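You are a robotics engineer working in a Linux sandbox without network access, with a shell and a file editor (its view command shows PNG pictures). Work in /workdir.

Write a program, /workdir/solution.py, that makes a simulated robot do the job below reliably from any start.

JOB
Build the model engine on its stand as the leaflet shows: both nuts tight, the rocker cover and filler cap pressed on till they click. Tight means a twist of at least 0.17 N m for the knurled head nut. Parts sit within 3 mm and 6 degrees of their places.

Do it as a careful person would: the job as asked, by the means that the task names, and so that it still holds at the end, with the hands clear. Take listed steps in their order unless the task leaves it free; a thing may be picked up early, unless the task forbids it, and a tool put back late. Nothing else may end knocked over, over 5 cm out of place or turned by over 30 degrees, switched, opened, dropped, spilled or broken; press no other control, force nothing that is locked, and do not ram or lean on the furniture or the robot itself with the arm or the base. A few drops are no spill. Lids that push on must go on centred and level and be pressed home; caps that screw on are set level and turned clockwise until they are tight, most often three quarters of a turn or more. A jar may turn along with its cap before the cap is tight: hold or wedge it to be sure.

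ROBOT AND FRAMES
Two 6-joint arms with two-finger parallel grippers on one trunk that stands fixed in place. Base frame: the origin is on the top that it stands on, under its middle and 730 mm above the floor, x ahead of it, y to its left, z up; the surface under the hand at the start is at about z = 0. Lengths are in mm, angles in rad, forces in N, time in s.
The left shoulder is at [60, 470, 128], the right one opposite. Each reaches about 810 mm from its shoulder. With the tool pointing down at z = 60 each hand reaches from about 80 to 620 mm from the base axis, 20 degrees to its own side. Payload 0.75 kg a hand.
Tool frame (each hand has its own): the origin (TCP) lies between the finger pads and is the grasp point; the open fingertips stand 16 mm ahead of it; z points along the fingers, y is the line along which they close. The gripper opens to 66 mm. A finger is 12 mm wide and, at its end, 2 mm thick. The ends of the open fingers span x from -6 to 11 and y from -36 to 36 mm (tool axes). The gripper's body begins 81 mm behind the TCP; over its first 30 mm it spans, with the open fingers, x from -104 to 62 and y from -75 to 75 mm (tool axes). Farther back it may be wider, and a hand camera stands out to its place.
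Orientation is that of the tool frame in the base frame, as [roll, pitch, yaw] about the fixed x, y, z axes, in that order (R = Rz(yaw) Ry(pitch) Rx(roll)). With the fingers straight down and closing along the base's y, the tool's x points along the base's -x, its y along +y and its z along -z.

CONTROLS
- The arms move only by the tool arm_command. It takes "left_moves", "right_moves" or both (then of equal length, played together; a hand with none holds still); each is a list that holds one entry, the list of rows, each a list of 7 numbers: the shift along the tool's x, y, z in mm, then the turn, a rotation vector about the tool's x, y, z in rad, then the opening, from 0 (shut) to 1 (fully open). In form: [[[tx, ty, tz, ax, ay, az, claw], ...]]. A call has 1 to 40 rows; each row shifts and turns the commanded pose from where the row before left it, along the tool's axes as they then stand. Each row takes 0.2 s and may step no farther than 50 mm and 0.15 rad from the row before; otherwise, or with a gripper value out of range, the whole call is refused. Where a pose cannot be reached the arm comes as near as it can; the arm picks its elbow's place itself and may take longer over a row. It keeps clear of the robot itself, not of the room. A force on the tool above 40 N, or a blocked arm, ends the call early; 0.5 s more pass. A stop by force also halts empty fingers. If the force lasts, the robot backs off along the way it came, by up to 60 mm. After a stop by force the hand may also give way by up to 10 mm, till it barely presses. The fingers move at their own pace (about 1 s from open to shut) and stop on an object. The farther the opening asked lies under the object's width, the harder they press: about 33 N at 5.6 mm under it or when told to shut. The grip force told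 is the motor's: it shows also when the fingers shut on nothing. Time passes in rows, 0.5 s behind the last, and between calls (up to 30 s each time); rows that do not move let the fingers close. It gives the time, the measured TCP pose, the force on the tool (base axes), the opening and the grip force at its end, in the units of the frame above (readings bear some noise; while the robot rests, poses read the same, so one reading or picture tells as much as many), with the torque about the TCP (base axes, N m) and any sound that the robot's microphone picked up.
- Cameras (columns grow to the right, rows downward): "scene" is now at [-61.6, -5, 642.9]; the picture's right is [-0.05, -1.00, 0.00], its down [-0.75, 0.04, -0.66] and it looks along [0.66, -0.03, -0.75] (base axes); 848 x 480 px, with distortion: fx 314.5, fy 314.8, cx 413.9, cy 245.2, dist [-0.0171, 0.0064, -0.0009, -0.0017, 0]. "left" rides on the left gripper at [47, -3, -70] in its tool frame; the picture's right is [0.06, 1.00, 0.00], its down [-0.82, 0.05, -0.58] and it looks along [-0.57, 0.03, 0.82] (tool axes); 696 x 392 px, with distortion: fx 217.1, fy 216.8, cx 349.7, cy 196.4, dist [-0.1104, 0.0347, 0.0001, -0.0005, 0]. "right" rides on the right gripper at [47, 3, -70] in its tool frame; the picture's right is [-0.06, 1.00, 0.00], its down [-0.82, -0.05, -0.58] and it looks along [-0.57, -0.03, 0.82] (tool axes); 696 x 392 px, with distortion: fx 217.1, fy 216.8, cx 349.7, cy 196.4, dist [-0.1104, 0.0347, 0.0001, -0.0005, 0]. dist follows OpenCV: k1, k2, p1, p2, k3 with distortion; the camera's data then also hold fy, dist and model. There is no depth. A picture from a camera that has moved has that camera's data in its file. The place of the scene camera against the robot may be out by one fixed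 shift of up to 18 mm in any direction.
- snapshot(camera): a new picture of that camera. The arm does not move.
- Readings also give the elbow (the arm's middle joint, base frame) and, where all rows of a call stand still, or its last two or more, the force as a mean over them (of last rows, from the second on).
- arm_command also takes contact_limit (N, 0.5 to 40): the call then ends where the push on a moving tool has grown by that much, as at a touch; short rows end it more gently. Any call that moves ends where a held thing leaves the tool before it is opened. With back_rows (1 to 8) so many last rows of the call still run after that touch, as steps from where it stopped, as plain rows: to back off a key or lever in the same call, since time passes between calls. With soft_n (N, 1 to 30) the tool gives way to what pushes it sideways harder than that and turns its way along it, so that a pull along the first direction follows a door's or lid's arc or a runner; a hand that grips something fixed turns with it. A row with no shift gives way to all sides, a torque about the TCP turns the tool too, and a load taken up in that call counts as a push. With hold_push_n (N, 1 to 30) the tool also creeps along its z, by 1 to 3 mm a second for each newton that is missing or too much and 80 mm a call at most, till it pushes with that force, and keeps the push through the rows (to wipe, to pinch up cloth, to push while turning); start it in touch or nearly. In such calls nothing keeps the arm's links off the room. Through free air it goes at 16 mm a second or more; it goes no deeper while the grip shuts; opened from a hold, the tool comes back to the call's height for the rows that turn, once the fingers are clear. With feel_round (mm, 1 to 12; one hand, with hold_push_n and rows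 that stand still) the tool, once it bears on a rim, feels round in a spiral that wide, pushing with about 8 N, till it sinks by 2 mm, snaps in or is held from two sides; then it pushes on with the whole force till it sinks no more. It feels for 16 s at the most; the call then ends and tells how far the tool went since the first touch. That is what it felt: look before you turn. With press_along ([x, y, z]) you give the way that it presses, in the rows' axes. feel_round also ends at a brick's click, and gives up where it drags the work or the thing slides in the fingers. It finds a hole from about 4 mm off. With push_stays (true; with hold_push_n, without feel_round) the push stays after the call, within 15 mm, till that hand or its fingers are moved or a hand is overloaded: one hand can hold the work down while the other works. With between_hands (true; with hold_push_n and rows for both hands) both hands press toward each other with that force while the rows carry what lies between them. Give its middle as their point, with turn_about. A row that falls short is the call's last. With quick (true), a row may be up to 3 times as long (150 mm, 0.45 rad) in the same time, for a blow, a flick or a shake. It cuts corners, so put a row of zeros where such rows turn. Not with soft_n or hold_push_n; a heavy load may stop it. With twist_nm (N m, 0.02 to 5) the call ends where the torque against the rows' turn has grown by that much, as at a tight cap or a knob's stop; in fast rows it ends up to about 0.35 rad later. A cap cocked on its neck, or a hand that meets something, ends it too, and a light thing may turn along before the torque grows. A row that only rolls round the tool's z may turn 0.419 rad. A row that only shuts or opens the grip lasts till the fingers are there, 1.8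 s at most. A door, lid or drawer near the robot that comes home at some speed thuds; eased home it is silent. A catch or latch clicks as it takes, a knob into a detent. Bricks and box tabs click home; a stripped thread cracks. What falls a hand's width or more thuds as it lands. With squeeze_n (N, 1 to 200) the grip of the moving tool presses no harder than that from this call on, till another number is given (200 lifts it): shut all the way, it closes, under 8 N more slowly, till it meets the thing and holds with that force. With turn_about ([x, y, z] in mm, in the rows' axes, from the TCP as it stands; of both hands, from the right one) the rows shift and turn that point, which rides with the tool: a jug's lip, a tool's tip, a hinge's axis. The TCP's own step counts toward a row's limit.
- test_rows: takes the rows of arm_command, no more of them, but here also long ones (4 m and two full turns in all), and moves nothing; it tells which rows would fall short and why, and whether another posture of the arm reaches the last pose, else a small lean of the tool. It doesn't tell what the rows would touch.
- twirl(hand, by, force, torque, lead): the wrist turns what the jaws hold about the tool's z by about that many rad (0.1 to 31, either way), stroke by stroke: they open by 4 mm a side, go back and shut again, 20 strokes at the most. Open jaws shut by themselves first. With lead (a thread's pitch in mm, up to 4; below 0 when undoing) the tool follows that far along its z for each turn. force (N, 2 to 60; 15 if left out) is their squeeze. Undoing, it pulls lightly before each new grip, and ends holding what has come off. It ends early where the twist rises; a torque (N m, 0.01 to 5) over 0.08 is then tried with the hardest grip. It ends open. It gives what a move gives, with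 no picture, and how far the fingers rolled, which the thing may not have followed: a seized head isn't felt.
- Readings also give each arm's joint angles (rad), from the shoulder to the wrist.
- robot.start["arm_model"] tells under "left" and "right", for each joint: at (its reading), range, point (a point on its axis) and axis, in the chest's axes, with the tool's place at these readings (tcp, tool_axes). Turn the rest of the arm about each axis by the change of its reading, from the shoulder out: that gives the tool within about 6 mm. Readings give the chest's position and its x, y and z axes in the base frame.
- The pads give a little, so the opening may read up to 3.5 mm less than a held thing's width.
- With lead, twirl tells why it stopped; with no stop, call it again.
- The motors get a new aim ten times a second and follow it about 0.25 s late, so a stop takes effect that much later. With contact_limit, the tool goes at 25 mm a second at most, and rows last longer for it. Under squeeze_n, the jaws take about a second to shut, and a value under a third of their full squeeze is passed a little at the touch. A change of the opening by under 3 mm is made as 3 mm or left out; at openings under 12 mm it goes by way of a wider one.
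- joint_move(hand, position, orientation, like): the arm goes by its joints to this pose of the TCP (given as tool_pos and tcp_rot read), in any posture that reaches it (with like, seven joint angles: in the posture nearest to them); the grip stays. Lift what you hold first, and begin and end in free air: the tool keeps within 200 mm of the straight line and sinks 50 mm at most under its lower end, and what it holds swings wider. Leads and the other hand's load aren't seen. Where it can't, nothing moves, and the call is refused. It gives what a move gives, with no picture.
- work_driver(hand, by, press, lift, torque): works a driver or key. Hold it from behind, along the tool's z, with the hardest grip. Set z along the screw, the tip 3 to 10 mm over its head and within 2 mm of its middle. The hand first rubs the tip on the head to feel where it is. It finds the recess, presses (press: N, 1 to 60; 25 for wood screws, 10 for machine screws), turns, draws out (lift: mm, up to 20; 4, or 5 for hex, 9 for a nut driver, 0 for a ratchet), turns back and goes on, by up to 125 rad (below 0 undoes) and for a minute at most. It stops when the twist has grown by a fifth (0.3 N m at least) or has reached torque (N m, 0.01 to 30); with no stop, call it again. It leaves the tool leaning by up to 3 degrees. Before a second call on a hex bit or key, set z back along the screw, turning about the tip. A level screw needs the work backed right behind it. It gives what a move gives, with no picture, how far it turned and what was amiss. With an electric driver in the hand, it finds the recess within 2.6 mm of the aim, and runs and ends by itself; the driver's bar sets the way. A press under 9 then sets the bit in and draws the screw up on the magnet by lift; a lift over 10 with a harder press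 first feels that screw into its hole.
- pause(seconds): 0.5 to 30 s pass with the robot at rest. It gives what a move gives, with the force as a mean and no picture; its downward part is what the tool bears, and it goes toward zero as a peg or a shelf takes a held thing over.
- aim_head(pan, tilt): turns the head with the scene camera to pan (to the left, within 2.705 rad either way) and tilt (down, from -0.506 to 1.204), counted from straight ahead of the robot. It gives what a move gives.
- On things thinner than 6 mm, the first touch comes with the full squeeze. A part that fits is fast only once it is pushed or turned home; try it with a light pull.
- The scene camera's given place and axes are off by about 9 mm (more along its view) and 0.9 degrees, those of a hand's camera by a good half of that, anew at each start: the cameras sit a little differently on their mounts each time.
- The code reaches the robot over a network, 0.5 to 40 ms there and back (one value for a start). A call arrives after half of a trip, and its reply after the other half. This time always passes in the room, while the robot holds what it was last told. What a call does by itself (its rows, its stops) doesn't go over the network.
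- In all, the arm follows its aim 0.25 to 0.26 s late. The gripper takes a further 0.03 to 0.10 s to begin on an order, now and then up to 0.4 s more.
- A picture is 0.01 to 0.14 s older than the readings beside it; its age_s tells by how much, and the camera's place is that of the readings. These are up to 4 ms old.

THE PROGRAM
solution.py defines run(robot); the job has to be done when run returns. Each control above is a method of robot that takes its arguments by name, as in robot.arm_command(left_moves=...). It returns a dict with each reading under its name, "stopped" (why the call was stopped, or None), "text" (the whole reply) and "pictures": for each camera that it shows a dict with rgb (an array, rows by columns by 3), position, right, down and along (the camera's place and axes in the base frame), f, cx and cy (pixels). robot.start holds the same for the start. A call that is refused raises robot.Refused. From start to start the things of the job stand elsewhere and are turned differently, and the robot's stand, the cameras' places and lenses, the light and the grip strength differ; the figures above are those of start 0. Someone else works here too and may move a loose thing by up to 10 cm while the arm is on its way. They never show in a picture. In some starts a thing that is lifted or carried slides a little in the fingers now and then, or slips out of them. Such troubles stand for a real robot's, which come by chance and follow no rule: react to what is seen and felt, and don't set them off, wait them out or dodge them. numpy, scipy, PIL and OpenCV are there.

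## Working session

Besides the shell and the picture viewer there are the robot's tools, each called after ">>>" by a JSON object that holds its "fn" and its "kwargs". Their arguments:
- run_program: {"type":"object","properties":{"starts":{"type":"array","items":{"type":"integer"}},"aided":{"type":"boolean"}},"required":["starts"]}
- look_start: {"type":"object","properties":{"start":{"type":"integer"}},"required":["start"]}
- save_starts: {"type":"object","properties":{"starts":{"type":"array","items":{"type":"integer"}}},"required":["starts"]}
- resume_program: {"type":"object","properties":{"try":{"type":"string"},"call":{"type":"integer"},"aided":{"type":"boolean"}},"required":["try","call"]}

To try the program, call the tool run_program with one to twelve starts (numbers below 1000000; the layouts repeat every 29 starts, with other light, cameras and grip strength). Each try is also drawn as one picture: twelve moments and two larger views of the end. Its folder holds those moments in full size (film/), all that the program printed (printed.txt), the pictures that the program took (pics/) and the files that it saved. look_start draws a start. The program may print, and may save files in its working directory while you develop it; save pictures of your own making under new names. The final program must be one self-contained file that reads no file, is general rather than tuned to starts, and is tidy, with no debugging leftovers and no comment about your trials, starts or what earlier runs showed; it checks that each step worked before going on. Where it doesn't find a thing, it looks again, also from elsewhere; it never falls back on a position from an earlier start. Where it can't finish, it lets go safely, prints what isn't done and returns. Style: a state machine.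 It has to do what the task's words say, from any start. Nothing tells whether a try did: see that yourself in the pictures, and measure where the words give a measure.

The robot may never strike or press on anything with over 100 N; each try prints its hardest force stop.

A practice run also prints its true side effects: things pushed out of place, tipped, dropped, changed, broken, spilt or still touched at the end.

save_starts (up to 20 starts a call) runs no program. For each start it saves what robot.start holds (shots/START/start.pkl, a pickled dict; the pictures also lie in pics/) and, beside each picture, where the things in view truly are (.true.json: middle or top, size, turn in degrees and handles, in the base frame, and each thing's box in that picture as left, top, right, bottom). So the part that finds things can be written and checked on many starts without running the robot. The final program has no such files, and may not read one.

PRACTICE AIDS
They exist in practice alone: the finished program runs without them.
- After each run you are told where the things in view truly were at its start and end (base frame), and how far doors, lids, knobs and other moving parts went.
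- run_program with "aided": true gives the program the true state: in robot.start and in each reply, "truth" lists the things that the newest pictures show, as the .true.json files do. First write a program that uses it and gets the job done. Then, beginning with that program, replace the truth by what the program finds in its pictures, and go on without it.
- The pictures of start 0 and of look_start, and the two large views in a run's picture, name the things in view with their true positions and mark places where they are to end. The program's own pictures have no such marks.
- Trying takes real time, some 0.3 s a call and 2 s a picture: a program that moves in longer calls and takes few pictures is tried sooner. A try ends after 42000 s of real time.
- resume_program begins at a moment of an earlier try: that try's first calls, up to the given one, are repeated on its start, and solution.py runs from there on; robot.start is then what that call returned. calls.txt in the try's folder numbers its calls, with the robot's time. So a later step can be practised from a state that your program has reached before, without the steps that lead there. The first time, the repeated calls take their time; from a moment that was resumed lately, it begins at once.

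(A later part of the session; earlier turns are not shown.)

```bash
        """A move that stands the part up where it can be mounted from, or else lays it where it can be stood up."""
        kind, places = self.kind, self.free_places()
        round_grasps = grasps_of(kind, np.arange(-180, 180, 7.5))
        takings = list(self.takings(self.part.world, round_grasps if kind.ways == ROUND else self.grasps))
        foot = length(kind.shape.corners[kind.shape.corners[:, 2] < 1, :2]).min()
        slack = min(0.35 * np.arctan2(foot, kind.height / 2), 15 * DEG)
        upright = []
        for place in places:
            onward = self.direct(pose(place) @ spin(bearing(self.seat[:3, 0]))).cost
            for share in (0, 0.5, -0.5, 1, -1) if kind.ways == ROUND else [0]:
                upright += [(onward + 1.5 * abs(share) + length(place - self.part.middle) / 600, goal)
                            for goal in self.resting(place, share * slack)]
        move = self.set_down(takings, upright)
        if move.cost < 9 or kind.ways != ROUND:
            return move
        halfway = grasps_of(kind, (45, -45))
        lying = [(2 * cheapest(self.takings(goal, halfway)).cost, goal) for place in places
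                 for goal in self.resting(place, 90 * DEG)]
        laid = self.set_down(takings, lying + [(cost, goal @ spin(np.pi)) for cost, goal in lying])
        return cheapest([move, replace(laid, cost=laid.cost + 6)])

    def next_move(self):
        if tilt_of(self.part.world) < 7 * DEG:
            move = self.direct(self.part.world)
            if move.cost < 6 or self.kind.name in ('gasket', 'radiator'):
                return move
            return cheapest([move, self.detour()])
        return self.detour()


def over_nut(seat, roll):
    """The tool's pose for turning a nut."""
    return seat @ pose((7 + TIP) * Z) @ spin(roll) @ pose(NIL, DOWN)


def turning_strain(arm, seat):
    outward = bearing(seat[:3, 3] - arm.linkage.shoulder) - bearing(seat[:3, 0])
    return arm.strain(pose(10 * Z) @ over_nut(seat, outward))


def stand_move(world):
    """A small shift of the stand, where the large parts and the nuts could not be reached on it otherwise."""
    stand, needs = world.stand, []
    for part in world.present():
        if part.kind.host == 'stand' and part.kind.ways != ROUND:
            planner = Planner(world, part, None)
            over = pose(part.kind.seats[0]) @ pose((part.kind.depth + 15) * Z)
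            needs.append([(move.arm, over @ turn @ move.grasp.tool) for turn in part.kind.alike
                          for move in planner.takings(part.world, planner.grasps)])

    def strain(place):
        strains = [min(arm.strain(place @ tool) for arm, tool in need) for need in needs if need]
        return max(strains + [min(turning_strain(arm, place @ pose((x, 0, HEAD_TOP))) for arm in world.arms)
                              for x in STUDS])

    now = strain(stand.world)
    if now < 0.85:
        return Move()
    planner, choices, bulk = Planner(world, stand, None), [], STAND.shape.filling(10)
    level = pose((*stand.world[:2, 3], BOARD_TOP)) @ spin(bearing(stand.world[:3, 0]))
    for shift, turn in product(np.vstack([r * ring(12) for r in (20, 32, 44, 60, 80)]), (0, 12, -12, 24, -24)):
        goal = pose(shift) @ level @ spin(turn * DEG)
        if planner.relief.room(apply(goal, bulk), 0) >= 7 and strain(goal) < min(now - 0.1, 0.9):
            overhang = (world.floor_at(apply(goal, STAND.shape.corners[:8])) == 0).any()
            choices.append((4 * strain(goal) ** 2 + length(shift) / 40 + abs(turn) / 25 + overhang
                            + 5 * (length(shift) > 45), goal))
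    planner.relief = Relief(world)
    takings = list(planner.takings(stand.world, planner.grasps))
    planner.relief = Relief(world, stand)
    return planner.set_down(takings, choices)
E
python3 - <<'E'
import sys;sys.path[:0]=['/workdir/dev']
from sub import sub
sub('a_geometry','from functools import cached_property','from functools import cache, cached_property\nfrom itertools import product')
E
cat > src/k_scout.py <<'E'
from j_plan import *
# ----------------------------------------------------------------------------
# Looking about: the survey, the arms' calibration, and the search for parts
# ----------------------------------------------------------------------------


@dataclass(eq=False)
class Lead:
    """Something unexplained, and from where it was seen."""
    strength: float
    place: np.ndarray
    eye: np.ndarray


class Scout:
    def __init__(self, world):
        self.world, self.leads, self.blanks = world, [], []
        self.unseen = np.ones(CELLS.shape[:2], np.float32)

    def missing(self, large=False):
        parts = [part for part in [self.world.stand] + self.world.parts if not part.found]
        return list(dict.fromkeys(part.kind for part in parts if not large or part.kind.ways != ROUND))

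    def adopt(self, view, sighting):
        world = self.world
        part = next(part for part in [world.stand] + world.parts if part.kind is sighting.kind and not part.found)
        sigma = sighting.sigma
        if np.ptp(world.floor_at(apply(sighting.world, part.kind.shape.corners))):
            sigma = np.hypot(sigma, spread((0, 0, 1.5), (1.2, 1.2, 0)))
        if enter(view, part, sighting.world, sigma):
            into = inverse(part.world)
            self.leads = [lead for lead in self.leads if not part.kind.shape.hides(
                apply(into, [lead.place + 15 * unit(lead.place - lead.eye)]), apply(into, lead.eye), 6)[0]]
        return part

    def survey(self, pan):
        """Finds the board, the leaflet and the large parts with the scene camera."""
        world = self.world
        world.robot.aim_head(pan=pan, tilt=1.0)
        data = world.robot.snapshot(camera='scene')['pictures']['scene']
        world.scene.put(GROUND, camera_pose(data), spread((7, 7, 11), 0.7))
        view = View(world, world.scene, data)
        if not (view.track(world.board) if world.board.found else find_board(view)):
            return
        world.leaflet.put(world.board, pose((178, 0, 0)), spread((10, 25, 1), (0.1, 1, 1.5)))
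        for part in world.present() + [world.leaflet]:
            if part.kind.ways != ROUND:
                view.track(part)
        finder = Finder(view)
        for size, least in ((50, 0.5), (30, 0.38)):
            for _, place in finder.spots(size)[:16]:
                if self.missing(True) and finder.is_bare(place):
                    for best in ranked(finder.sight(self.missing(True), place))[:1]:
                        if best.merit > least and (part := self.adopt(view, best)).found:
                            finder.explain(part)

    def calibrate(self, arm):
        """Learns an arm's errors by looking at known parts in several postures; tells in how many it saw them."""
        world, shoulder, seen = self.world, arm.linkage.shoulder, 0
        near = min((part for part in world.present() if part.name in ('stand', 'block', 'head')),
                   key=lambda part: length(part.middle - shoulder))
        for part, turn, lean, height in ((near, -70, 0, 150), (near, 60, 0, 135), (world.stand, 100, 25, 190),
                                         (world.stand, 0, 20, 190), (world.stand, -100, 25, 190)):
            out = unit((part.middle - shoulder) * (1, 1, 0))
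            axes = rot(bearing(out) * Z) @ rot(-lean * DEG * Y) @ rot(turn * DEG * Z) @ DOWN
            place = part.middle * (1, 1, 0) + height * (Z - 0.7 * np.tan(lean * DEG) * out)
            fly(world, arm, lifted(arm, pose(place, axes)))
            seen += any(fit.good for fit in world.look(arm, (part, SHIFTED)).fits.values())
            if not turn:
                world.check_mount(arm, world.robot.snapshot(camera=arm.side)['pictures'][arm.side])
        return seen

    def note(self, finder):
        """Keeps what a picture leaves unexplained, and what it shows to be bare."""
        self.unseen *= 1 - finder.bare() * (0.6 if finder.view.camera is self.world.scene else 0.9)
        for strength, place in finder.spots(20):
            if all(length(place - old) > 18 for old in self.blanks + [lead.place for lead in self.leads]):
                self.leads.append(Lead(strength, place, finder.eye[:3, 3]))

    def begin_search(self):
        park(self.world)
        self.leads, self.blanks = [], []
        self.unseen[:] = 1
        self.note(Finder(self.world.look(None, (self.world.board, None))))

    def next_place(self):
        """The nearest clear lead; failing that, the place that has been seen least."""
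        world = self.world
        clear = [lead for lead in self.leads if lead.strength > 0.2]
        if clear:
            return max(clear, key=lambda lead: lead.place[1] + 300 * min(lead.strength, 0.35)).place
        cells = apply(world.board.world, CELLS)
        beyond = np.maximum((np.abs(CELLS[..., :2]) - BOARD_HALF).max(2), 0)
        chance = self.unseen * (Relief(world).clearance(cells) > 8) * np.exp(-(beyond / 70) ** 2)
        chance = cv2.GaussianBlur(chance, (0, 0), 12 / CELL)
        faint = max(self.leads, key=lambda lead: lead.strength, default=None)
        if faint and faint.strength > 0.25 * chance.max():
            return faint.place
        return cells[np.unravel_index(chance.argmax(), chance.shape)]

    def inspect(self, place):
        """Looks at a place, from several sides where in doubt, and adopts the missing part that is there."""
        world, finders, guesses, best = self.world, [], [], None
        self.leads = [lead for lead in self.leads if length(lead.place - place) > 10]
        self.unseen[length(apply(world.board.world, CELLS) - place) < 20] *= 0.3
        crowded = any(length(lead.place - place) < 90 and lead.strength > 0.2 for lead in self.leads)
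        for least, margin in ((0.55, 0.12), (0.36, 0.06), (0.33, 0)):
            lowest = 55 if best and best.kind.height < 40 and not crowded else 85
            view = visit(world, place, (world.board, None), lowest=lowest, unlike=[old.eye[:3, 3] for old in finders])
            if not view:
                break
            finder = Finder(view)
            finders.append(finder)
            spots = [spot for _, spot in finder.spots(20) if length(spot - place) < 25]
            guesses += ranked(finder.sight(self.missing(), spots[0] if spots else place))[:5]
            guesses = ranked([agreed(finders, guess) for guess in guesses]) if finders[1:] else guesses
            if not guesses or (guesses[0].merit < 0.3 and not spots):
                break
            best = guesses[0]
            rivals = [guess.merit for guess in guesses if length(guess.middle - best.middle) < 15
                      and (guess.kind is not best.kind or guess.world[:3, 2] @ best.world[:3, 2] < 0.85)]
            print('   sight', [(g.kind.name, round(tilt_of(g.world) / DEG), round(float(g.merit), 2)) for g in guesses[:4]])  # DEBUG
            if best.merit >= max(least, max(rivals, default=0) + margin) and (best.sigma is LEVEL or finders[1:]):
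                if self.adopt(view, best).found:
                    return self.note(Finder(view))
        self.blanks.append(place)
        for finder in finders[:1]:
            self.note(finder)


def agreed(finders, guess):
    """A sighting as several pictures rate it together."""
    verdicts = [finder.judge(guess, 3) for finder in finders]
    return replace(verdicts[-1], merit=np.mean([verdict.merit for verdict in verdicts]),
                   span=sum(verdict.span for verdict in verdicts))
E
cat > src/l_handling.py <<'E'
from k_scout import *
# ----------------------------------------------------------------------------
# Handling one part
# ----------------------------------------------------------------------------

SLID = spread(3, 6)


class Setback(Exception):
    """A step did not work out."""


class Handling:
    TRIES = ((0, 0), (0, 0), (1.8, 0), (-1.8, 0), (0, 1.8), (0, -1.8), (3.2, 0), (-3.2, 0))

    def __init__(self, world, part, move, seat):
        self.world, self.part, self.kind, self.move, self.arm = world, part, part.kind, move, move.arm
        self.host, self.spot = world.named(part.kind.host or 'stand'), pose(seat)
        self.pinch = np.eye(4)

    @property
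    def seat(self):
        return self.host.world @ self.spot

    def jolted(self):
        """The stand is light, and any touch may have moved it."""
        self.world.stand.loosen(spread((0.7, 0.7, 0.05), (0.05, 0.05, 0.4)))

    def rise(self, by):
        here = self.arm.tool.world
        self.arm.go(lifted(self.arm, here, here[2, 3] + by), 12, 1)

    def grip_pose(self):
        tool = self.kind.most_like(self.part.world, self.move.start) @ self.move.grasp.tool
        tips = apply(tool, np.vstack([hand_points(self.kind.width), hand_points(opening_for(self.kind))]))
        return pose(max((self.world.floor_at(tips) + 1.5 - tips[:, 2]).max(), 0) * Z) @ tool

    def reach(self):
        """Brings the open hand over the part, and tells whether it still lies there."""
        arm, part = self.arm, self.part
        park(self.world, arm)
        arm.opening, planned = opening_for(self.kind), self.grip_pose()
        clear = max(self.kind.height - self.kind.lowest, 18)
        fly(self.world, arm, lifted(arm, pose((clear + 35) * Z) @ planned))
        leeway = spread(4, 3) if self.kind.ways == ROUND else SHIFTED
        seen = self.world.look(arm, (part, leeway)).shows(part)
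        if length((self.grip_pose() - planned)[:3, 3]) > 15:
            return False
        arm.go(lifted(arm, pose((clear + (8 if seen else 20)) * Z) @ self.grip_pose()), still=1)
        part.found = self.world.look(arm, (part, leeway)).shows(part)
        return part.found and length((self.grip_pose() - planned)[:3, 3]) < 15

    def take(self):
        arm, part, kind = self.arm, self.part, self.kind
        arm.go(pose(8 * Z) @ self.grip_pose(), 10, 1)
        self.world.look(arm, (part, spread(2, 1)))
        goal, aim = self.grip_pose(), NIL
        arm.go(goal, 4)
        for _ in range(3):
            miss = (arm.tool.world - goal)[:3, 3]
            if length(miss[:2]) < 1.8 and abs(miss[2]) < 2:
                break
            aim = aim - 0.5 * miss
            arm.come_down(pose(aim) @ goal)
        ideal = inverse(goal) @ part.world
        arm.jaws(0, kind.squeeze)
        if not -4.5 < arm.width - kind.width < 2.5:
            arm.jaws(opening_for(kind))
            self.rise(40)
            part.found = False
            raise Setback(f'the fingers did not close on the {kind.name}')
        part.hand_to(arm.tool)
        self.pinch, arm.heard = inverse(part.local) @ pose(12 * Z), ''
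        part.loosen(spread((0.7, 1.5, 0.5), (1, 1, 1.5)), self.pinch)
        part.pin(arm.tool, ideal, spread((50, 0.2, 50), (1, 90, 0.4)), self.pinch)
        self.world.look(arm, (part, spread(2, 4)))
        self.rise(18 if kind is STAND else 35)
        self.watch()

    def watch(self, *others):
        """Sees whether the part is still in the hand, and how it sits there."""
        if self.arm.width < self.kind.width - 7:
            raise Setback(f'the {self.kind.name} slipped out of the fingers')
        self.part.loosen(spread((0.2, 0.03, 0.2), (0.1, 0.5, 0.05)), self.pinch)
        return self.world.look(self.arm, (self.part, SLID), *others)

    def sink(self, height, target, stride=12):
        """Goes straight down till a height has fallen to a target, or something bears the hand."""
        arm = self.arm
        for _ in range(14):
            before = height()
            step = min(before - target, stride)
            if step < 1:
                break
            arm.creep(pose(-step * self.seat[:3, 2]) @ arm.tool.world, 5)
            if before - height() < step - 3 or arm.force[2] > 9:
                break
        return height()

    def release(self, parent, opening):
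        self.part.hand_to(parent)
        self.arm.jaws(opening)

    def set_down(self):
        arm, part, move = self.arm, self.part, self.move
        goal = self.kind.most_like(move.goal, move.goal @ move.grasp.tool @ part.local)
        over = lifted(arm, pose((12 if self.kind is STAND else 22) * Z) @ goal @ inverse(part.local))
        if self.kind is STAND:
            arm.go(over, 8, 1)
        else:
            fly(self.world, arm, over)
        self.watch()
        arm.go(pose(5 * Z) @ goal @ inverse(part.local), 6)
        self.sink(lambda: part.world[2, 3] - goal[2, 3], -2, 4)
        self.release(GROUND, opening_for(self.kind))
        lying = tilt_of(goal) > 45 * DEG
        settled = pose(NIL, rot(swing(part.world[:3, 2], unit(part.world[:3, 2] * (1, 1, 0)) if lying else Z))) @ part.world
        settled[:3, 3] = *part.world[:2, 3], goal[2, 3] if lying else BOARD_TOP
        part.put(GROUND, settled, spread(2, 4) if lying else spread((3, 3, 0.5), (0.4, 0.4, 2)))
        self.rise(45)
        part.found = self.world.look(arm, (part, spread(4, 2))).shows(part)

    def height(self):
        return (inverse(self.seat) @ self.part.world)[2, 3]

    def over_seat(self, height):
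        """The tool's pose that holds the part at a height over its seat."""
        planned = self.move.goal @ self.move.grasp.tool @ self.part.local
        return self.kind.most_like(self.seat, planned) @ pose(height * Z) @ inverse(self.part.local)

    def miss(self):
        """How far the part's underside is off to the side of its seat, and by how much it is turned."""
        ideal = self.kind.most_like(self.seat, self.part.world) @ pose(self.height() * Z)
        return (self.part.world - ideal)[:3, 3], rotvec(self.part.world[:3, :3] @ ideal[:3, :3].T)[2]

    def watch_seat(self):
        return self.watch((self.world.stand, NUDGED), (self.host, None))

    def carry(self):
        """Brings the part over its seat, and finds that with the hand's camera."""
        arm, world, depth = self.arm, self.world, self.kind.depth
        fly(world, arm, lifted(arm, self.over_seat(depth + 30)))
        if not any(map(self.watch_seat().shows, (world.stand, self.host))):
            if not any(world.look(eye, (world.stand, SHIFTED)).shows(world.stand) for eye in (None, arm)):
                raise Setback('the stand is not where it was')
            fly(world, arm, lifted(arm, self.over_seat(depth + 30)))
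            self.watch_seat()
        if self.kind.size > 60:
            for side in (-55, 55):
                arm.go(lifted(arm, pose(side * self.seat[:3, 1]) @ self.over_seat(depth + 22)), still=1)
                self.watch_seat()
            arm.go(lifted(arm, self.over_seat(depth + 22)))
        arm.go(self.over_seat(depth + 12), 10, 1)
        self.watch_seat()
        if self.kind.size > 60:
            world.look(None, (self.part, None))

    def align(self, offset):
        """Holds the part just over its seat, so far off to the side."""
        shift, turn = offset, 0.0
        for attempt in range(6):
            goal = self.over_seat(self.kind.depth + 3.5)
            self.arm.come_down(pose(shift + goal[:3, 3], rot(turn * Z) @ goal[:3, :3]))
            self.watch_seat()
            aside, twist = self.miss()
            print('   align', aside, round(twist / DEG, 1), round(self.height() - self.kind.depth, 1))  # DEBUG
            if length(aside - offset) + 0.7 * self.kind.size * abs(twist) < 0.8 + 0.15 * attempt:
                break
            astray = inverse(goal) @ self.arm.tool.world
            shift = shift - 0.6 * ((self.arm.tool.world - goal) @ self.part.local[:, 3] - np.r_[offset, 0])[:3] * (1, 1, 0)
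            turn -= 0.6 * (goal[:3, :3] @ rotvec(astray[:3, :3]))[2]

    def press_home(self):
        """Presses ever harder till the part clicks or is down, and tells whether it is."""
        for force in (6, 14, 22, 29):
            if self.kind.clicks and 'snap' in self.arm.heard:
                break
            if length(self.miss()[0]) > 5:
                return False
            self.arm.press(-force * self.seat[:3, 2], self.part.local[:3, 3])
            print('   press', force, round(self.height(), 1), self.miss()[0], self.arm.force)  # DEBUG
            if not self.kind.clicks and (self.height() < 1.5 or force > 20):
                break
        return 'snap' in self.arm.heard if self.kind.clicks else self.height() < 4

    def slide_in(self):
        """Lets the part down onto its seat, and tells whether it went all the way."""
        kind = self.kind
        height = self.sink(self.height, max(kind.depth - 7, 1))
        print('   peck', round(height - kind.depth, 1), self.miss()[0], self.arm.force)  # DEBUG
        if height > kind.depth - 4 and not kind.clicks:
            return False
        for _ in range(3):
            height = self.sink(self.height, kind.rest - 0.5)
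            if height < kind.rest + 3:
                break
        print('   down', round(height - kind.rest, 1), self.miss()[0], self.arm.force)  # DEBUG
        if not kind.rest and not self.press_home():
            return False
        self.jolted()
        self.watch_seat()
        return kind.clicks or (self.height() < kind.rest + 4 and length(self.miss()[0]) < 4.5)

    def insert(self):
        for along, across in self.TRIES:
            self.align(self.arm.tool.world[:3, :3] @ (along, across, 0) * (1, 1, 0))
            if self.slide_in():
                self.release(self.host, self.kind.width + 8)
                resting = self.kind.most_like(self.spot, self.part.local)
                self.part.put(self.host, resting, spread((0.4, 0.4, 0.2 + self.kind.rest / 3), 0.4))
                return
            self.jolted()
            self.rise(self.kind.depth + 10 - self.height())
            self.watch_seat()
        raise Setback(f'the {self.kind.name} would not go onto its seat')

    def push_piston(self):
        """Pushes the piston down its bore with the shut fingertips."""
        arm, crown = self.arm, self.kind.height
        tip = pose((3.5, 0, TIP))
        self.rise(24)
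        arm.opening = 0.0

        def height():
            return (inverse(self.seat) @ arm.tool.world @ tip)[2, 3]

        def over(level):
            return pose(apply(self.seat, level * Z), arm.tool.world[:3, :3]) @ inverse(tip)

        arm.jaws(0)
        shift = NIL
        for _ in range(3):
            goal = over(self.kind.rest + crown + 4)
            arm.come_down(pose(shift) @ goal)
            miss = (arm.tool.world - goal)[:3, 3] * (1, 1, 0)
            if length(miss) < 1.5:
                break
            shift = shift - 0.6 * miss
        for _ in range(3):
            if self.sink(height, crown + 0.5) < crown + 3:
                break
        print('   pushed', round(height() - crown, 1), arm.force)  # DEBUG
        if height() > crown + 2.5:
            arm.press(-15 * self.seat[:3, 2], tip[:3, 3])
            print('   pushed', round(height() - crown, 1), arm.force)  # DEBUG
        self.part.put(self.host, self.spot, spread((0.3, 0.3, 1.5), 0.4))
        return height() < crown + 5

    def take_nut(self, roll, squeeze):
        """Turns the open hand back, centres it on the nut and closes it."""
        arm, shift = self.arm, NIL
        if arm.roll(roll):
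            raise Stopped(arm.reply['stopped'])
        self.jolted()
        self.world.look(arm, (self.world.stand, NUDGED), (self.part, None))
        for _ in range(4):
            goal = over_nut(self.seat, bearing((inverse(self.seat) @ arm.tool.world)[:3, 0]) + np.pi)
            miss = (arm.tool.world - goal)[:3, 3]
            if length(miss[:2]) < 1.1 and -2 < miss[2] < 1.5:
                break
            arm.come_down(pose(shift) @ goal)
            shift = shift - 0.5 * (arm.tool.world - goal)[:3, 3]
        arm.jaws(0, squeeze)
        if arm.width < self.kind.width - 6:
            raise Setback('the fingers did not close on the nut')

    def stroke(self):
        """Runs the nut down by most of a turn in a light grip, and tells whether it met resistance."""
        self.take_nut(-2.7, 8)
        stopped = self.arm.roll(2.7, twist_nm=0.07)
        print('   stroke', self.arm.motors[5], self.arm.moment, self.arm.width, (inverse(self.seat) @ self.arm.tool.world)[:3, 3])  # DEBUG
        self.arm.jaws(self.kind.width + 8)
        return bool(stopped)

    def tighten(self):
        """Turns the nut in small steps in the hardest grip, and tells whether it got tight."""
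        arm, twists = self.arm, [0.0]
        self.take_nut(-2.0, 200)
        arm.press(-5 * self.seat[:3, 2], TIP * Z)
        while arm.aim[5] < 1.0 and np.mean(twists[-2:]) < TIGHT and twists[-1] > max(twists) - 0.15:
            if arm.roll(arm.aim[5] + np.clip(1.2 * (TIGHT - twists[-1]), 0.05, 0.3)):
                break
            twists.append(arm.moment[2])
        print('   tighten', twists)  # DEBUG
        arm.roll(arm.aim[5] - 0.15)
        arm.jaws(self.kind.width + 8)
        return max(twists) >= TIGHT - 0.03


TIGHT = 0.32  # N m as read: what is asked for, a margin, and the wrist's own friction
E
cat > src/m_job.py <<'E'
from l_handling import *
# ----------------------------------------------------------------------------
# The job, as a state machine: each state does one thing and names the next
# ----------------------------------------------------------------------------


class Job:
    MOST_SETBACKS, MOST_MOVES, MOST_PLACES, MOST_STROKES = 5, 10, 45, 16

    def __init__(self, robot):
        self.robot, self.world = robot, World(robot)
        self.scout = Scout(self.world)
        self.steps = [(kind, seat) for kind in KINDS for seat in kind.seats]
        self.handling, self.trouble = None, ''
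        self.setbacks = self.moves = self.strokes = 0

    def run(self, state):
        while state:
            try:
                state = state()
            except (Setback, Stopped, self.robot.Refused) as trouble:
                print('Setback:', trouble)
                self.trouble, self.setbacks = str(trouble), self.setbacks + 1
                if state == self.finish:
                    break
                state = self.recover if self.setbacks <= self.MOST_SETBACKS else self.finish
        if self.steps:
            print(f'Stopped because {self.trouble}. Not done:', ', '.join(kind.name for kind, _ in self.steps))
        else:
            print('The engine is built.')

    def give_up(self, trouble):
        self.trouble = trouble
        return self.finish

    def survey(self):
        for arm in self.world.arms:
            arm.take_aim(arm.linkage.angles(PARKED[arm.side]))
        for pan in (0.0, 0.25, -0.25):
            self.scout.survey(pan)
            if self.world.stand.found and self.world.named('radiator').found:
                break
        return self.calibrate if self.world.stand.found else self.give_up('the stand was not found')

    def calibrate(self):
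        for arm in self.world.arms:
            if not arm.calibrated:
                park(self.world, arm)
                if self.scout.calibrate(arm) < 4:
                    raise Setback(f'the {arm.side} camera did not see the parts')
                arm.calibrated = True
        return self.search

    def search(self):
        self.scout.begin_search()
        for _ in range(self.MOST_PLACES):
            if self.scout.missing():
                self.scout.inspect(self.scout.next_place())
        if not self.loose_parts():
            raise Setback(f'no {self.steps[0][0].name} was found')
        return self.choose

    def loose_parts(self):
        return [part for part in self.world.present() if part.kind is self.steps[0][0] and not part.mounted]

    def choose(self):
        if not self.steps:
            return self.finish
        world, (kind, seat) = self.world, self.steps[0]
        if not self.loose_parts():
            return self.search
        self.moves += 1
        if self.moves > self.MOST_MOVES:
            return self.give_up(f'the {kind.name} could not be brought to its place')
        part, move = world.stand, stand_move(world) if kind is KINDS[0] and self.moves < 4 else Move()
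        if not move.arm:
            place = world.named(kind.host).world @ pose(seat)
            for part in sorted(self.loose_parts(), key=lambda part: (round(tilt_of(part.world)), part.middle[0])):
                move = Planner(world, part, place).next_move()
                if move.arm:
                    break
            else:
                return self.give_up(f'the {kind.name} is out of reach')
        self.handling = Handling(world, part, move, seat)
        return self.pick

    def pick(self):
        handling = self.handling
        if not handling.reach():
            return self.choose if handling.part.found else self.search
        handling.take()
        return self.insert if handling.move.mounts else self.set_down

    def set_down(self):
        self.handling.set_down()
        return self.choose if self.handling.part.found else self.search

    def insert(self):
        self.handling.carry()
        self.handling.insert()
        self.handling.part.mounted, self.strokes = True, 0
        return self.fasten()

    def fasten(self):
        return {'piston': self.push, 'nut': self.screw}.get(self.handling.kind.name, self.check)

    def push(self):
        if not self.handling.push_piston():
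            raise Setback('the piston stuck in its bore')
        return self.check

    def screw(self):
        self.strokes += 1
        if self.strokes > self.MOST_STROKES:
            return self.give_up('the nut did not get tight')
        return self.tighten if self.handling.stroke() or self.strokes >= 8 else self.screw

    def tighten(self):
        return self.check if self.handling.tighten() else self.screw

    def check(self):
        """Sees from above that the part sits in its place."""
        world, handling, part = self.world, self.handling, self.handling.part
        handling.rise(45)
        handling.jolted()
        focus = (world.stand, NUDGED), (part, None)
        view = world.look(handling.arm, *focus)
        if not view.shows(part):
            top = apply(part.world, part.kind.height * Z)
            view = visit(world, top, *focus, lowest=60, unlike=[view.camera.world[:3, 3]], subject=part)
        print('   seated', view and view.shows(part), twist_of(inverse(handling.spot) @ part.local)[:5] * (1, 1, 1, 57, 57))  # DEBUG
        self.steps.pop(0)
        self.handling, self.setbacks, self.moves = None, 0, 0
        return self.choose

    def recover(self):
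        """Frees the hands after a setback, and takes the job up again where it stands."""
        if not all(arm.calibrated for arm in self.world.arms):
            return self.calibrate if self.world.stand.found else self.survey
        handling = self.handling
        if handling is None:
            return self.search
        arm, part = handling.arm, handling.part
        arm.read(self.robot.pause(seconds=1.0))
        if part.held and arm.width > part.kind.width - 7:
            handling.rise(15)
            return self.insert if handling.move.mounts else self.set_down
        if part.held:
            part.hand_to(GROUND)
            part.found = False
        arm.jaws(part.kind.width + 8)
        if part.mounted:
            return self.fasten()
        handling.rise(30)
        return self.choose if part.found else self.search

    def finish(self):
        """Puts down what is still in a hand, and takes the hands clear."""
        handling = self.handling
        if handling and handling.part.held:
            handling.move = replace(handling.move, goal=handling.move.start)
            handling.set_down()
        if self.world.board.found:
            park(self.world)


def run(robot):
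    job = Job(robot)
    job.run(job.survey)
E
python3 - <<'E'
import sys;sys.path[:0]=['/workdir/dev']
from sub import sub
sub('g_arm',"        self.opening = WIDEST\n","        self.opening, self.calibrated = WIDEST, False\n")
sub('i_finding','''    def spots(self''','''    def is_bare(self, place):
        return not sample(self.known, self.picture.project(apply(self.into, [[place]])), cv2.INTER_NEAREST).any()

    def spots(self''')
E
cat > dev/t_survey.py <<'E'
from col import *
from m_job import *
class Fake:
    def __init__(s,start,d): s.start,s.d=start,d
    def aim_head(s,**k): pass
    def snapshot(s,**k): return {'pictures':{'scene':s.d}}
_ad=Scout.adopt;LOG=[]
def ad(s,v,b): LOG.append(f'{b.kind.name[-5:]}{b.merit:.2f}');return _ad(s,v,b)
Scout.adopt=ad
for a in sys.argv[1:]:
    if a[0]=='r': R=Run('016_start'+a[1:]);st=pickle.load(open(f'shots/{a[1:]}/start.pkl','rb'));d=R.pic(4);T=R.by[4][4]
    else: st=pickle.load(open(f'shots/{a}/start.pkl','rb'));d=st['pictures']['scene'];import json;T=json.load(open(f'shots/{a}/pics/000_scene.true.json'))['things']
    w=World(Fake(st,d));t0=time.time();LOG.clear()
    if a[0]=='r':
        for arm in w.arms: arm.stands_at(PARKED[arm.side])
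    Scout(w).survey(0);o=[]
    for t in T:
        k=tname(t['name'])
        if k and (k=='stand' or KIND[k].ways<3):
            p=w.named(k);e=twist_of(inverse(p.kind.most_like(tpose(t),p.world))@p.world)
            if not p.found or length(e[:3])>25 or abs(e[5])>.07: o.append(k+(' MISSING' if not p.found else f' {e[:3]} {e[5]/DEG:.0f}'))
    print(a,f'{time.time()-t0:.0f}s',w.board.found,*LOG,'|',*o,flush=True)
E
export OMP_NUM_THREADS=1; (python3 dev/t_survey.py r1 r2 r4 r6 r7 r8 > /tmp/a.txt 2>&1 & python3 dev/t_survey.py r11 r12 r20 r22 r24 r28 >/tmp/b.txt 2>&1; wait); cat /tmp/a.txt /tmp/b.txt
```

```text
r1 5s True stand0.67 block0.91 asket0.91 head0.81 cover0.84 iator0.59 |
r2 8s True block0.91 stand0.73 asket0.92 cover0.75 head0.79 iator0.65 |
r4 6s True stand0.67 block0.84 asket0.84 head0.74 iator0.69 cover0.79 | stand [ 3.5 28.6  0.3] -0 block [  6.5 -32.9   0. ] 2 gasket [ -0.9 -29.7   0.1] 0 head [ 9.2 35.5  0.1] -1 radiator [  3.1 -31.3  -0.1] 1 rocker cover [15.9 25.3  3.3] 3
r6 5s True stand0.67 block0.81 asket0.81 cover0.62 head0.79 iator0.54 |
r7 7s True stand0.63 block0.89 asket0.84 head0.79 cover0.88 iator0.61 |
r8 4s True stand0.60 iator0.57 block0.85 cover0.86 asket0.82 head0.77 |
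r11 9s True stand0.67 block0.90 head0.74 asket0.89 cover0.76 iator0.49 |
r12 8s True stand0.68 block0.88 asket0.91 head0.80 cover0.83 iator0.61 |
r20 8s True stand0.67 block0.85 asket0.83 cover0.71 head0.78 iator0.58 |
r22 8s True stand0.68 block0.86 cover0.66 head0.77 asket0.82 iator0.62 |
r24 6s True stand0.73 asket0.69 head0.84 block0.95 cover0.85 iator0.63 | gasket [ -34.9 -127.2    3.2] 5
r28 11s True stand0.71 block0.90 head0.81 asket0.83 cover0.86 iator0.69 cover0.86 cover0.86 iator0.69 iator0.69 cover0.38 | head [ 0.8 -5.6 -0. ] 6 radiator MISSING rocker cover [ 456.8 -137.8   -0.1] -81
```

```bash
cd /workdir && wc -l src/*.py dev/*.py
```

```text
   103 src/a_geometry.py
   127 src/b_shape.py
   376 src/c_kit.py
    51 src/d_linkage.py
   152 src/e_belief.py
   188 src/f_picture.py
   163 src/g_arm.py
   132 src/h_world.py
   217 src/i_finding.py
   316 src/j_plan.py
   135 src/k_scout.py
   290 src/l_handling.py
   169 src/m_job.py
    22 dev/calib.py
    29 dev/col.py
    50 dev/g_fing.py
    10 dev/g_leaf.py
    40 dev/g_parts.py
    22 dev/g_round.py
    23 dev/g_stand.py
    14 dev/g_stand2.py
    91 dev/geo.py
    40 dev/harness.py
    30 dev/kin.py
    62 dev/lib.py
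   139 dev/mech.py
    18 dev/ov.py
    15 dev/plot.py
     8 dev/runs.py
     3 dev/sub.py
     7 dev/t_edge.py
    46 dev/t_est.py
    16 dev/t_mask.py
    13 dev/t_plan.py
     9 dev/t_rect.py
     3 dev/t_show.py
    32 dev/t_small.py
    22 dev/t_survey.py
    16 dev/t_trim.py
    22 dev/t_z.py
    15 dev/tab.py
    16 dev/x_col.py
    31 dev/x_jit.py
    30 dev/x_nut.py
  3313 total
```

```bash
cd /workdir && cat src/a_geometry.py src/b_shape.py
```

```text
from dataclasses import dataclass, replace
from functools import cache, cached_property
from itertools import product

import cv2
import numpy as np
from scipy.spatial.transform import Rotation

# ----------------------------------------------------------------------------
# Poses: 4 x 4 matrices, in mm
# ----------------------------------------------------------------------------

DEG = np.pi / 180
X, Y, Z = np.eye(3)
NIL = np.zeros(3)
DOWN = np.diag([-1.0, 1.0, -1.0])


def rot(vector):
    return cv2.Rodrigues(np.array(vector, float))[0]


def rotvec(matrix):
    return Rotation.from_matrix(matrix).as_rotvec()


def pose(place=NIL, axes=np.eye(3)):
    m = np.eye(4)
    m[:3, :3], m[:3, 3] = axes, place
    return m


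def inverse(m):
    return pose(-m[:3, :3].T @ m[:3, 3], m[:3, :3].T)


def apply(m, points):
    return np.asarray(points, float) @ m[:3, :3].T + m[:3, 3]


def nudge(twist):
    """The pose for a shift and a rotation vector."""
    return pose(twist[:3], rot(twist[3:]))


def twist_of(m):
    return np.r_[m[:3, 3], rotvec(m[:3, :3])]


def adjoint(m):
    """Carries a small twist from the inner frame of a pose to its outer frame."""
    a = np.zeros((6, 6))
    a[:3, :3] = a[3:, 3:] = m[:3, :3]
    a[:3, 3:] = cross(m[:3, 3], m[:3, :3].T).T
    return a


def cross(a, b):
    return a[..., [1, 2, 0]] * b[..., [2, 0, 1]] - a[..., [2, 0, 1]] * b[..., [1, 2, 0]]


def length(v):
    return np.sqrt(np.einsum('...i,...i', v, v))


def unit(v):
    return v / (length(v)[..., None] + 1e-12)


def wrap(angle):
    return (angle + np.pi) % (2 * np.pi) - np.pi


def bearing(v):
    return np.arctan2(v[1], v[0])


def swing(a, b):
    """The shortest rotation vector that takes direction a to direction b."""
    axis = cross(a, b)
    return unit(axis) * np.arctan2(length(axis), np.dot(a, b))


def lattice(*levels):
    return np.stack(np.meshgrid(*levels, indexing='ij'), -1).reshape(-1, len(levels))


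def ring(count):
    angles = np.arange(count) * 2 * np.pi / count
    return np.c_[np.cos(angles), np.sin(angles), np.zeros(count)]


def spin(angle):
    return pose(NIL, rot(angle * Z))


def blend(a, b, share):
    """The pose that far along the straight way from a to b."""
    return a @ nudge(share * twist_of(inverse(a) @ b))


def tilt_of(m):
    return np.arccos(np.clip(m[2, 2], -1, 1))
from a_geometry import *
# ----------------------------------------------------------------------------
# Shapes: the edges by which a part is found in a picture, and its bulk
# ----------------------------------------------------------------------------

LIGHT, DARK, RED, YELLOW, BLUE, NOT_GREEN, ANY = range(7)
INKS = np.array([[.33, .33, .33], [-.33, -.33, -.33], [1, -1, 0], [.5, .5, -1], [-1, 0, 1], [.7, -.9, .7],
                 [.33, .33, .33]])
GREY, SCARLET, COPPER, BROWN, BRASS, NAVY = np.array(
    [[0, 0, 0], [24, -12, -12], [17, -3, -14], [8, -2, -6], [14, 7, -21], [-16, -3, 19]]) / 100


class Shape:
    """Edge points run anticlockwise round a face, which has more of their ink than what lies outside.

    A point counts where its face is turned to the camera and its back face is not.
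    An edge with a radius is the outline of a rod or a rounded corner about that line.
    """

    def __init__(self):
        self.rows, self.paints = np.zeros((0, 15)), np.zeros((0, 9))
        self.boxes, self.drums, self.ribs = [], [], None

    def points(self, places, tangents, ink, face=NIL, back=NIL, radius=0.0):
        rows = np.zeros((len(places), 15))
        rows[:, 0:3], rows[:, 3:6], rows[:, 6:9], rows[:, 9:12] = places, tangents, face, back
        rows[:, 12:] = radius, ink, len(self.rows)
        self.rows = np.vstack([self.rows, rows])

    def line(self, a, b, count, ink, **how):
        a, b = np.array(a, float), np.array(b, float)
        self.points(a + np.outer(np.linspace(0, 1, count + 2)[1:-1], b - a), unit(b - a), ink, **how)

    def circle(self, x, y, z, r, count, ink, which='top', radius=0.0):
        """A level circle: on a 'top' or 'under' face, the outline of a 'far' rim or a 'foot', or a 'band' round it."""
        out, sign = ring(count), 1 if which in ('top', 'far') else -1
        places, tangents = (x, y, z - sign * radius) + out * (r - radius), cross(Z, out)
        if which in ('top', 'under'):
            self.points(places, sign * tangents, ink, sign * Z)
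        elif which == 'band':
            self.points(places, tangents, ink, out)
        else:
            self.points(places, sign * tangents, ink, sign * Z, out, radius)
            self.points(places, -sign * tangents, ink, out, sign * Z, radius)

    def patch(self, places, normals, tint):
        """Points of its surface that have a tint."""
        self.paints = np.vstack([self.paints, np.hstack(np.broadcast_arrays(places, normals, tint))])

    def sleeve(self, heights, r, tint):
        for z in heights:
            self.patch(z * Z + r * ring(12), ring(12), tint)

    def rod(self, x, y, z0, z1, r, count, ink):
        self.line((x, y, z0), (x, y, z1), count, ink, radius=r)
        self.line((x, y, z1), (x, y, z0), count, ink, radius=r)

    def rectangle(self, x0, x1, y0, y1, z, counts, ink, which='top', radius=0.0):
        """A level rectangle, of the same three kinds as a circle."""
        z += radius if which == 'foot' else -radius
        x0, x1, y0, y1 = x0 + radius, x1 - radius, y0 + radius, y1 - radius
        corners = [(x0, y0, z), (x1, y0, z), (x1, y1, z), (x0, y1, z)]
        for i, out in enumerate((-Y, X, Y, -X)):
            a, b = corners[i], corners[(i + 1) % 4]
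            if which == 'foot':
                self.line(a, b, counts[i % 2], ink, face=out, radius=radius)
            else:
                self.line(a, b, counts[i % 2], ink, face=Z, back=out if which == 'far' else NIL, radius=radius)

    def uprights(self, x0, x1, y0, y1, z0, z1, count, ink, radius=0.0):
        """The upright edges of a box, where they are its outline."""
        x0, x1, y0, y1 = x0 + radius, x1 - radius, y0 + radius, y1 - radius
        sides = (-X, -Y, X, Y, -X)
        for i, (x, y) in enumerate([(x0, y0), (x1, y0), (x1, y1), (x0, y1)]):
            self.line((x, y, z0), (x, y, z1), count, ink, face=sides[i], back=sides[i + 1], radius=radius)
            self.line((x, y, z1), (x, y, z0), count, ink, face=sides[i + 1], back=sides[i], radius=radius)

    def box(self, x0, x1, y0, y1, z0, z1):
        self.boxes.append(np.array([[x0, y0, z0], [x1, y1, z1]], float))

    def drum(self, x, y, r, z0, z1):
        self.drums.append((x, y, r, z0, z1))

    def pieces(self):
        """The corners of each convex piece of its bulk."""
        return ([lattice(*box.T) for box in self.boxes]
                + [np.vstack([(x, y, z) + r * ring(16) for z in (z0, z1)]) for x, y, r, z0, z1 in self.drums])

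    @cached_property
    def corners(self):
        return np.vstack(self.pieces())

    def filling(self, spacing):
        """Points throughout its bulk."""
        points = [lattice(*(np.linspace(a, b, int((b - a) / spacing) + 2) for a, b in box.T)) for box in self.boxes]
        for corners in self.pieces()[len(self.boxes):]:
            middle = corners.mean(0)
            points += [corners, middle + (corners - middle) * (0.5, 0.5, 1), middle + (corners - middle) * (1, 1, 0.3)]
        return np.vstack(points)

    def edges(self, eye):
        """The edge points as seen from the eye, and which of them are turned to it."""
        places, tangents, radius = self.rows[:, 0:3], self.rows[:, 3:6], self.rows[:, 12:13]
        view = eye - places
        across = view - tangents * (view * tangents).sum(1)[:, None]
        sine = np.minimum(radius / length(across)[:, None], 1)
        out = unit(cross(tangents, across)) * np.sqrt(1 - sine ** 2) + unit(across) * sine
        face, back = ((unit(view) * self.rows[:, i:i + 3]).sum(1) for i in (6, 9))
        shown = ((face > 0.05) | ~self.rows[:, 6:9].any(1)) & (back <= 0.05) & (length(across) > 0.2 * length(view))
        return places + radius * out, shown

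    def hides(self, points, eye, grow):
        """Which points lie behind or in this shape's bulk, grown by a margin."""
        ray = eye - points
        ray[np.abs(ray) < 1e-9] = 1e-9
        hidden = np.zeros(len(points), bool)
        for low, high in self.boxes:
            t0, t1 = (low - grow - points) / ray, (high + grow - points) / ray
            hidden |= np.maximum(np.minimum(t0, t1).max(1), 0) < np.minimum(np.maximum(t0, t1).min(1), 1)
        for x, y, r, z0, z1 in self.drums:
            off = points[:, :2] - (x, y)
            a, b = (ray[:, :2] ** 2).sum(1), (off * ray[:, :2]).sum(1)
            root = np.sqrt(np.maximum(b * b - a * ((off * off).sum(1) - (r + grow) ** 2), 0))
            t0, t1 = (z0 - grow - points[:, 2]) / ray[:, 2], (z1 + grow - points[:, 2]) / ray[:, 2]
            enter = np.maximum(np.maximum((-b - root) / a, np.minimum(t0, t1)), 0)
            hidden |= enter < np.minimum(np.minimum((root - b) / a, np.maximum(t0, t1)), 1)
        return hidden
```

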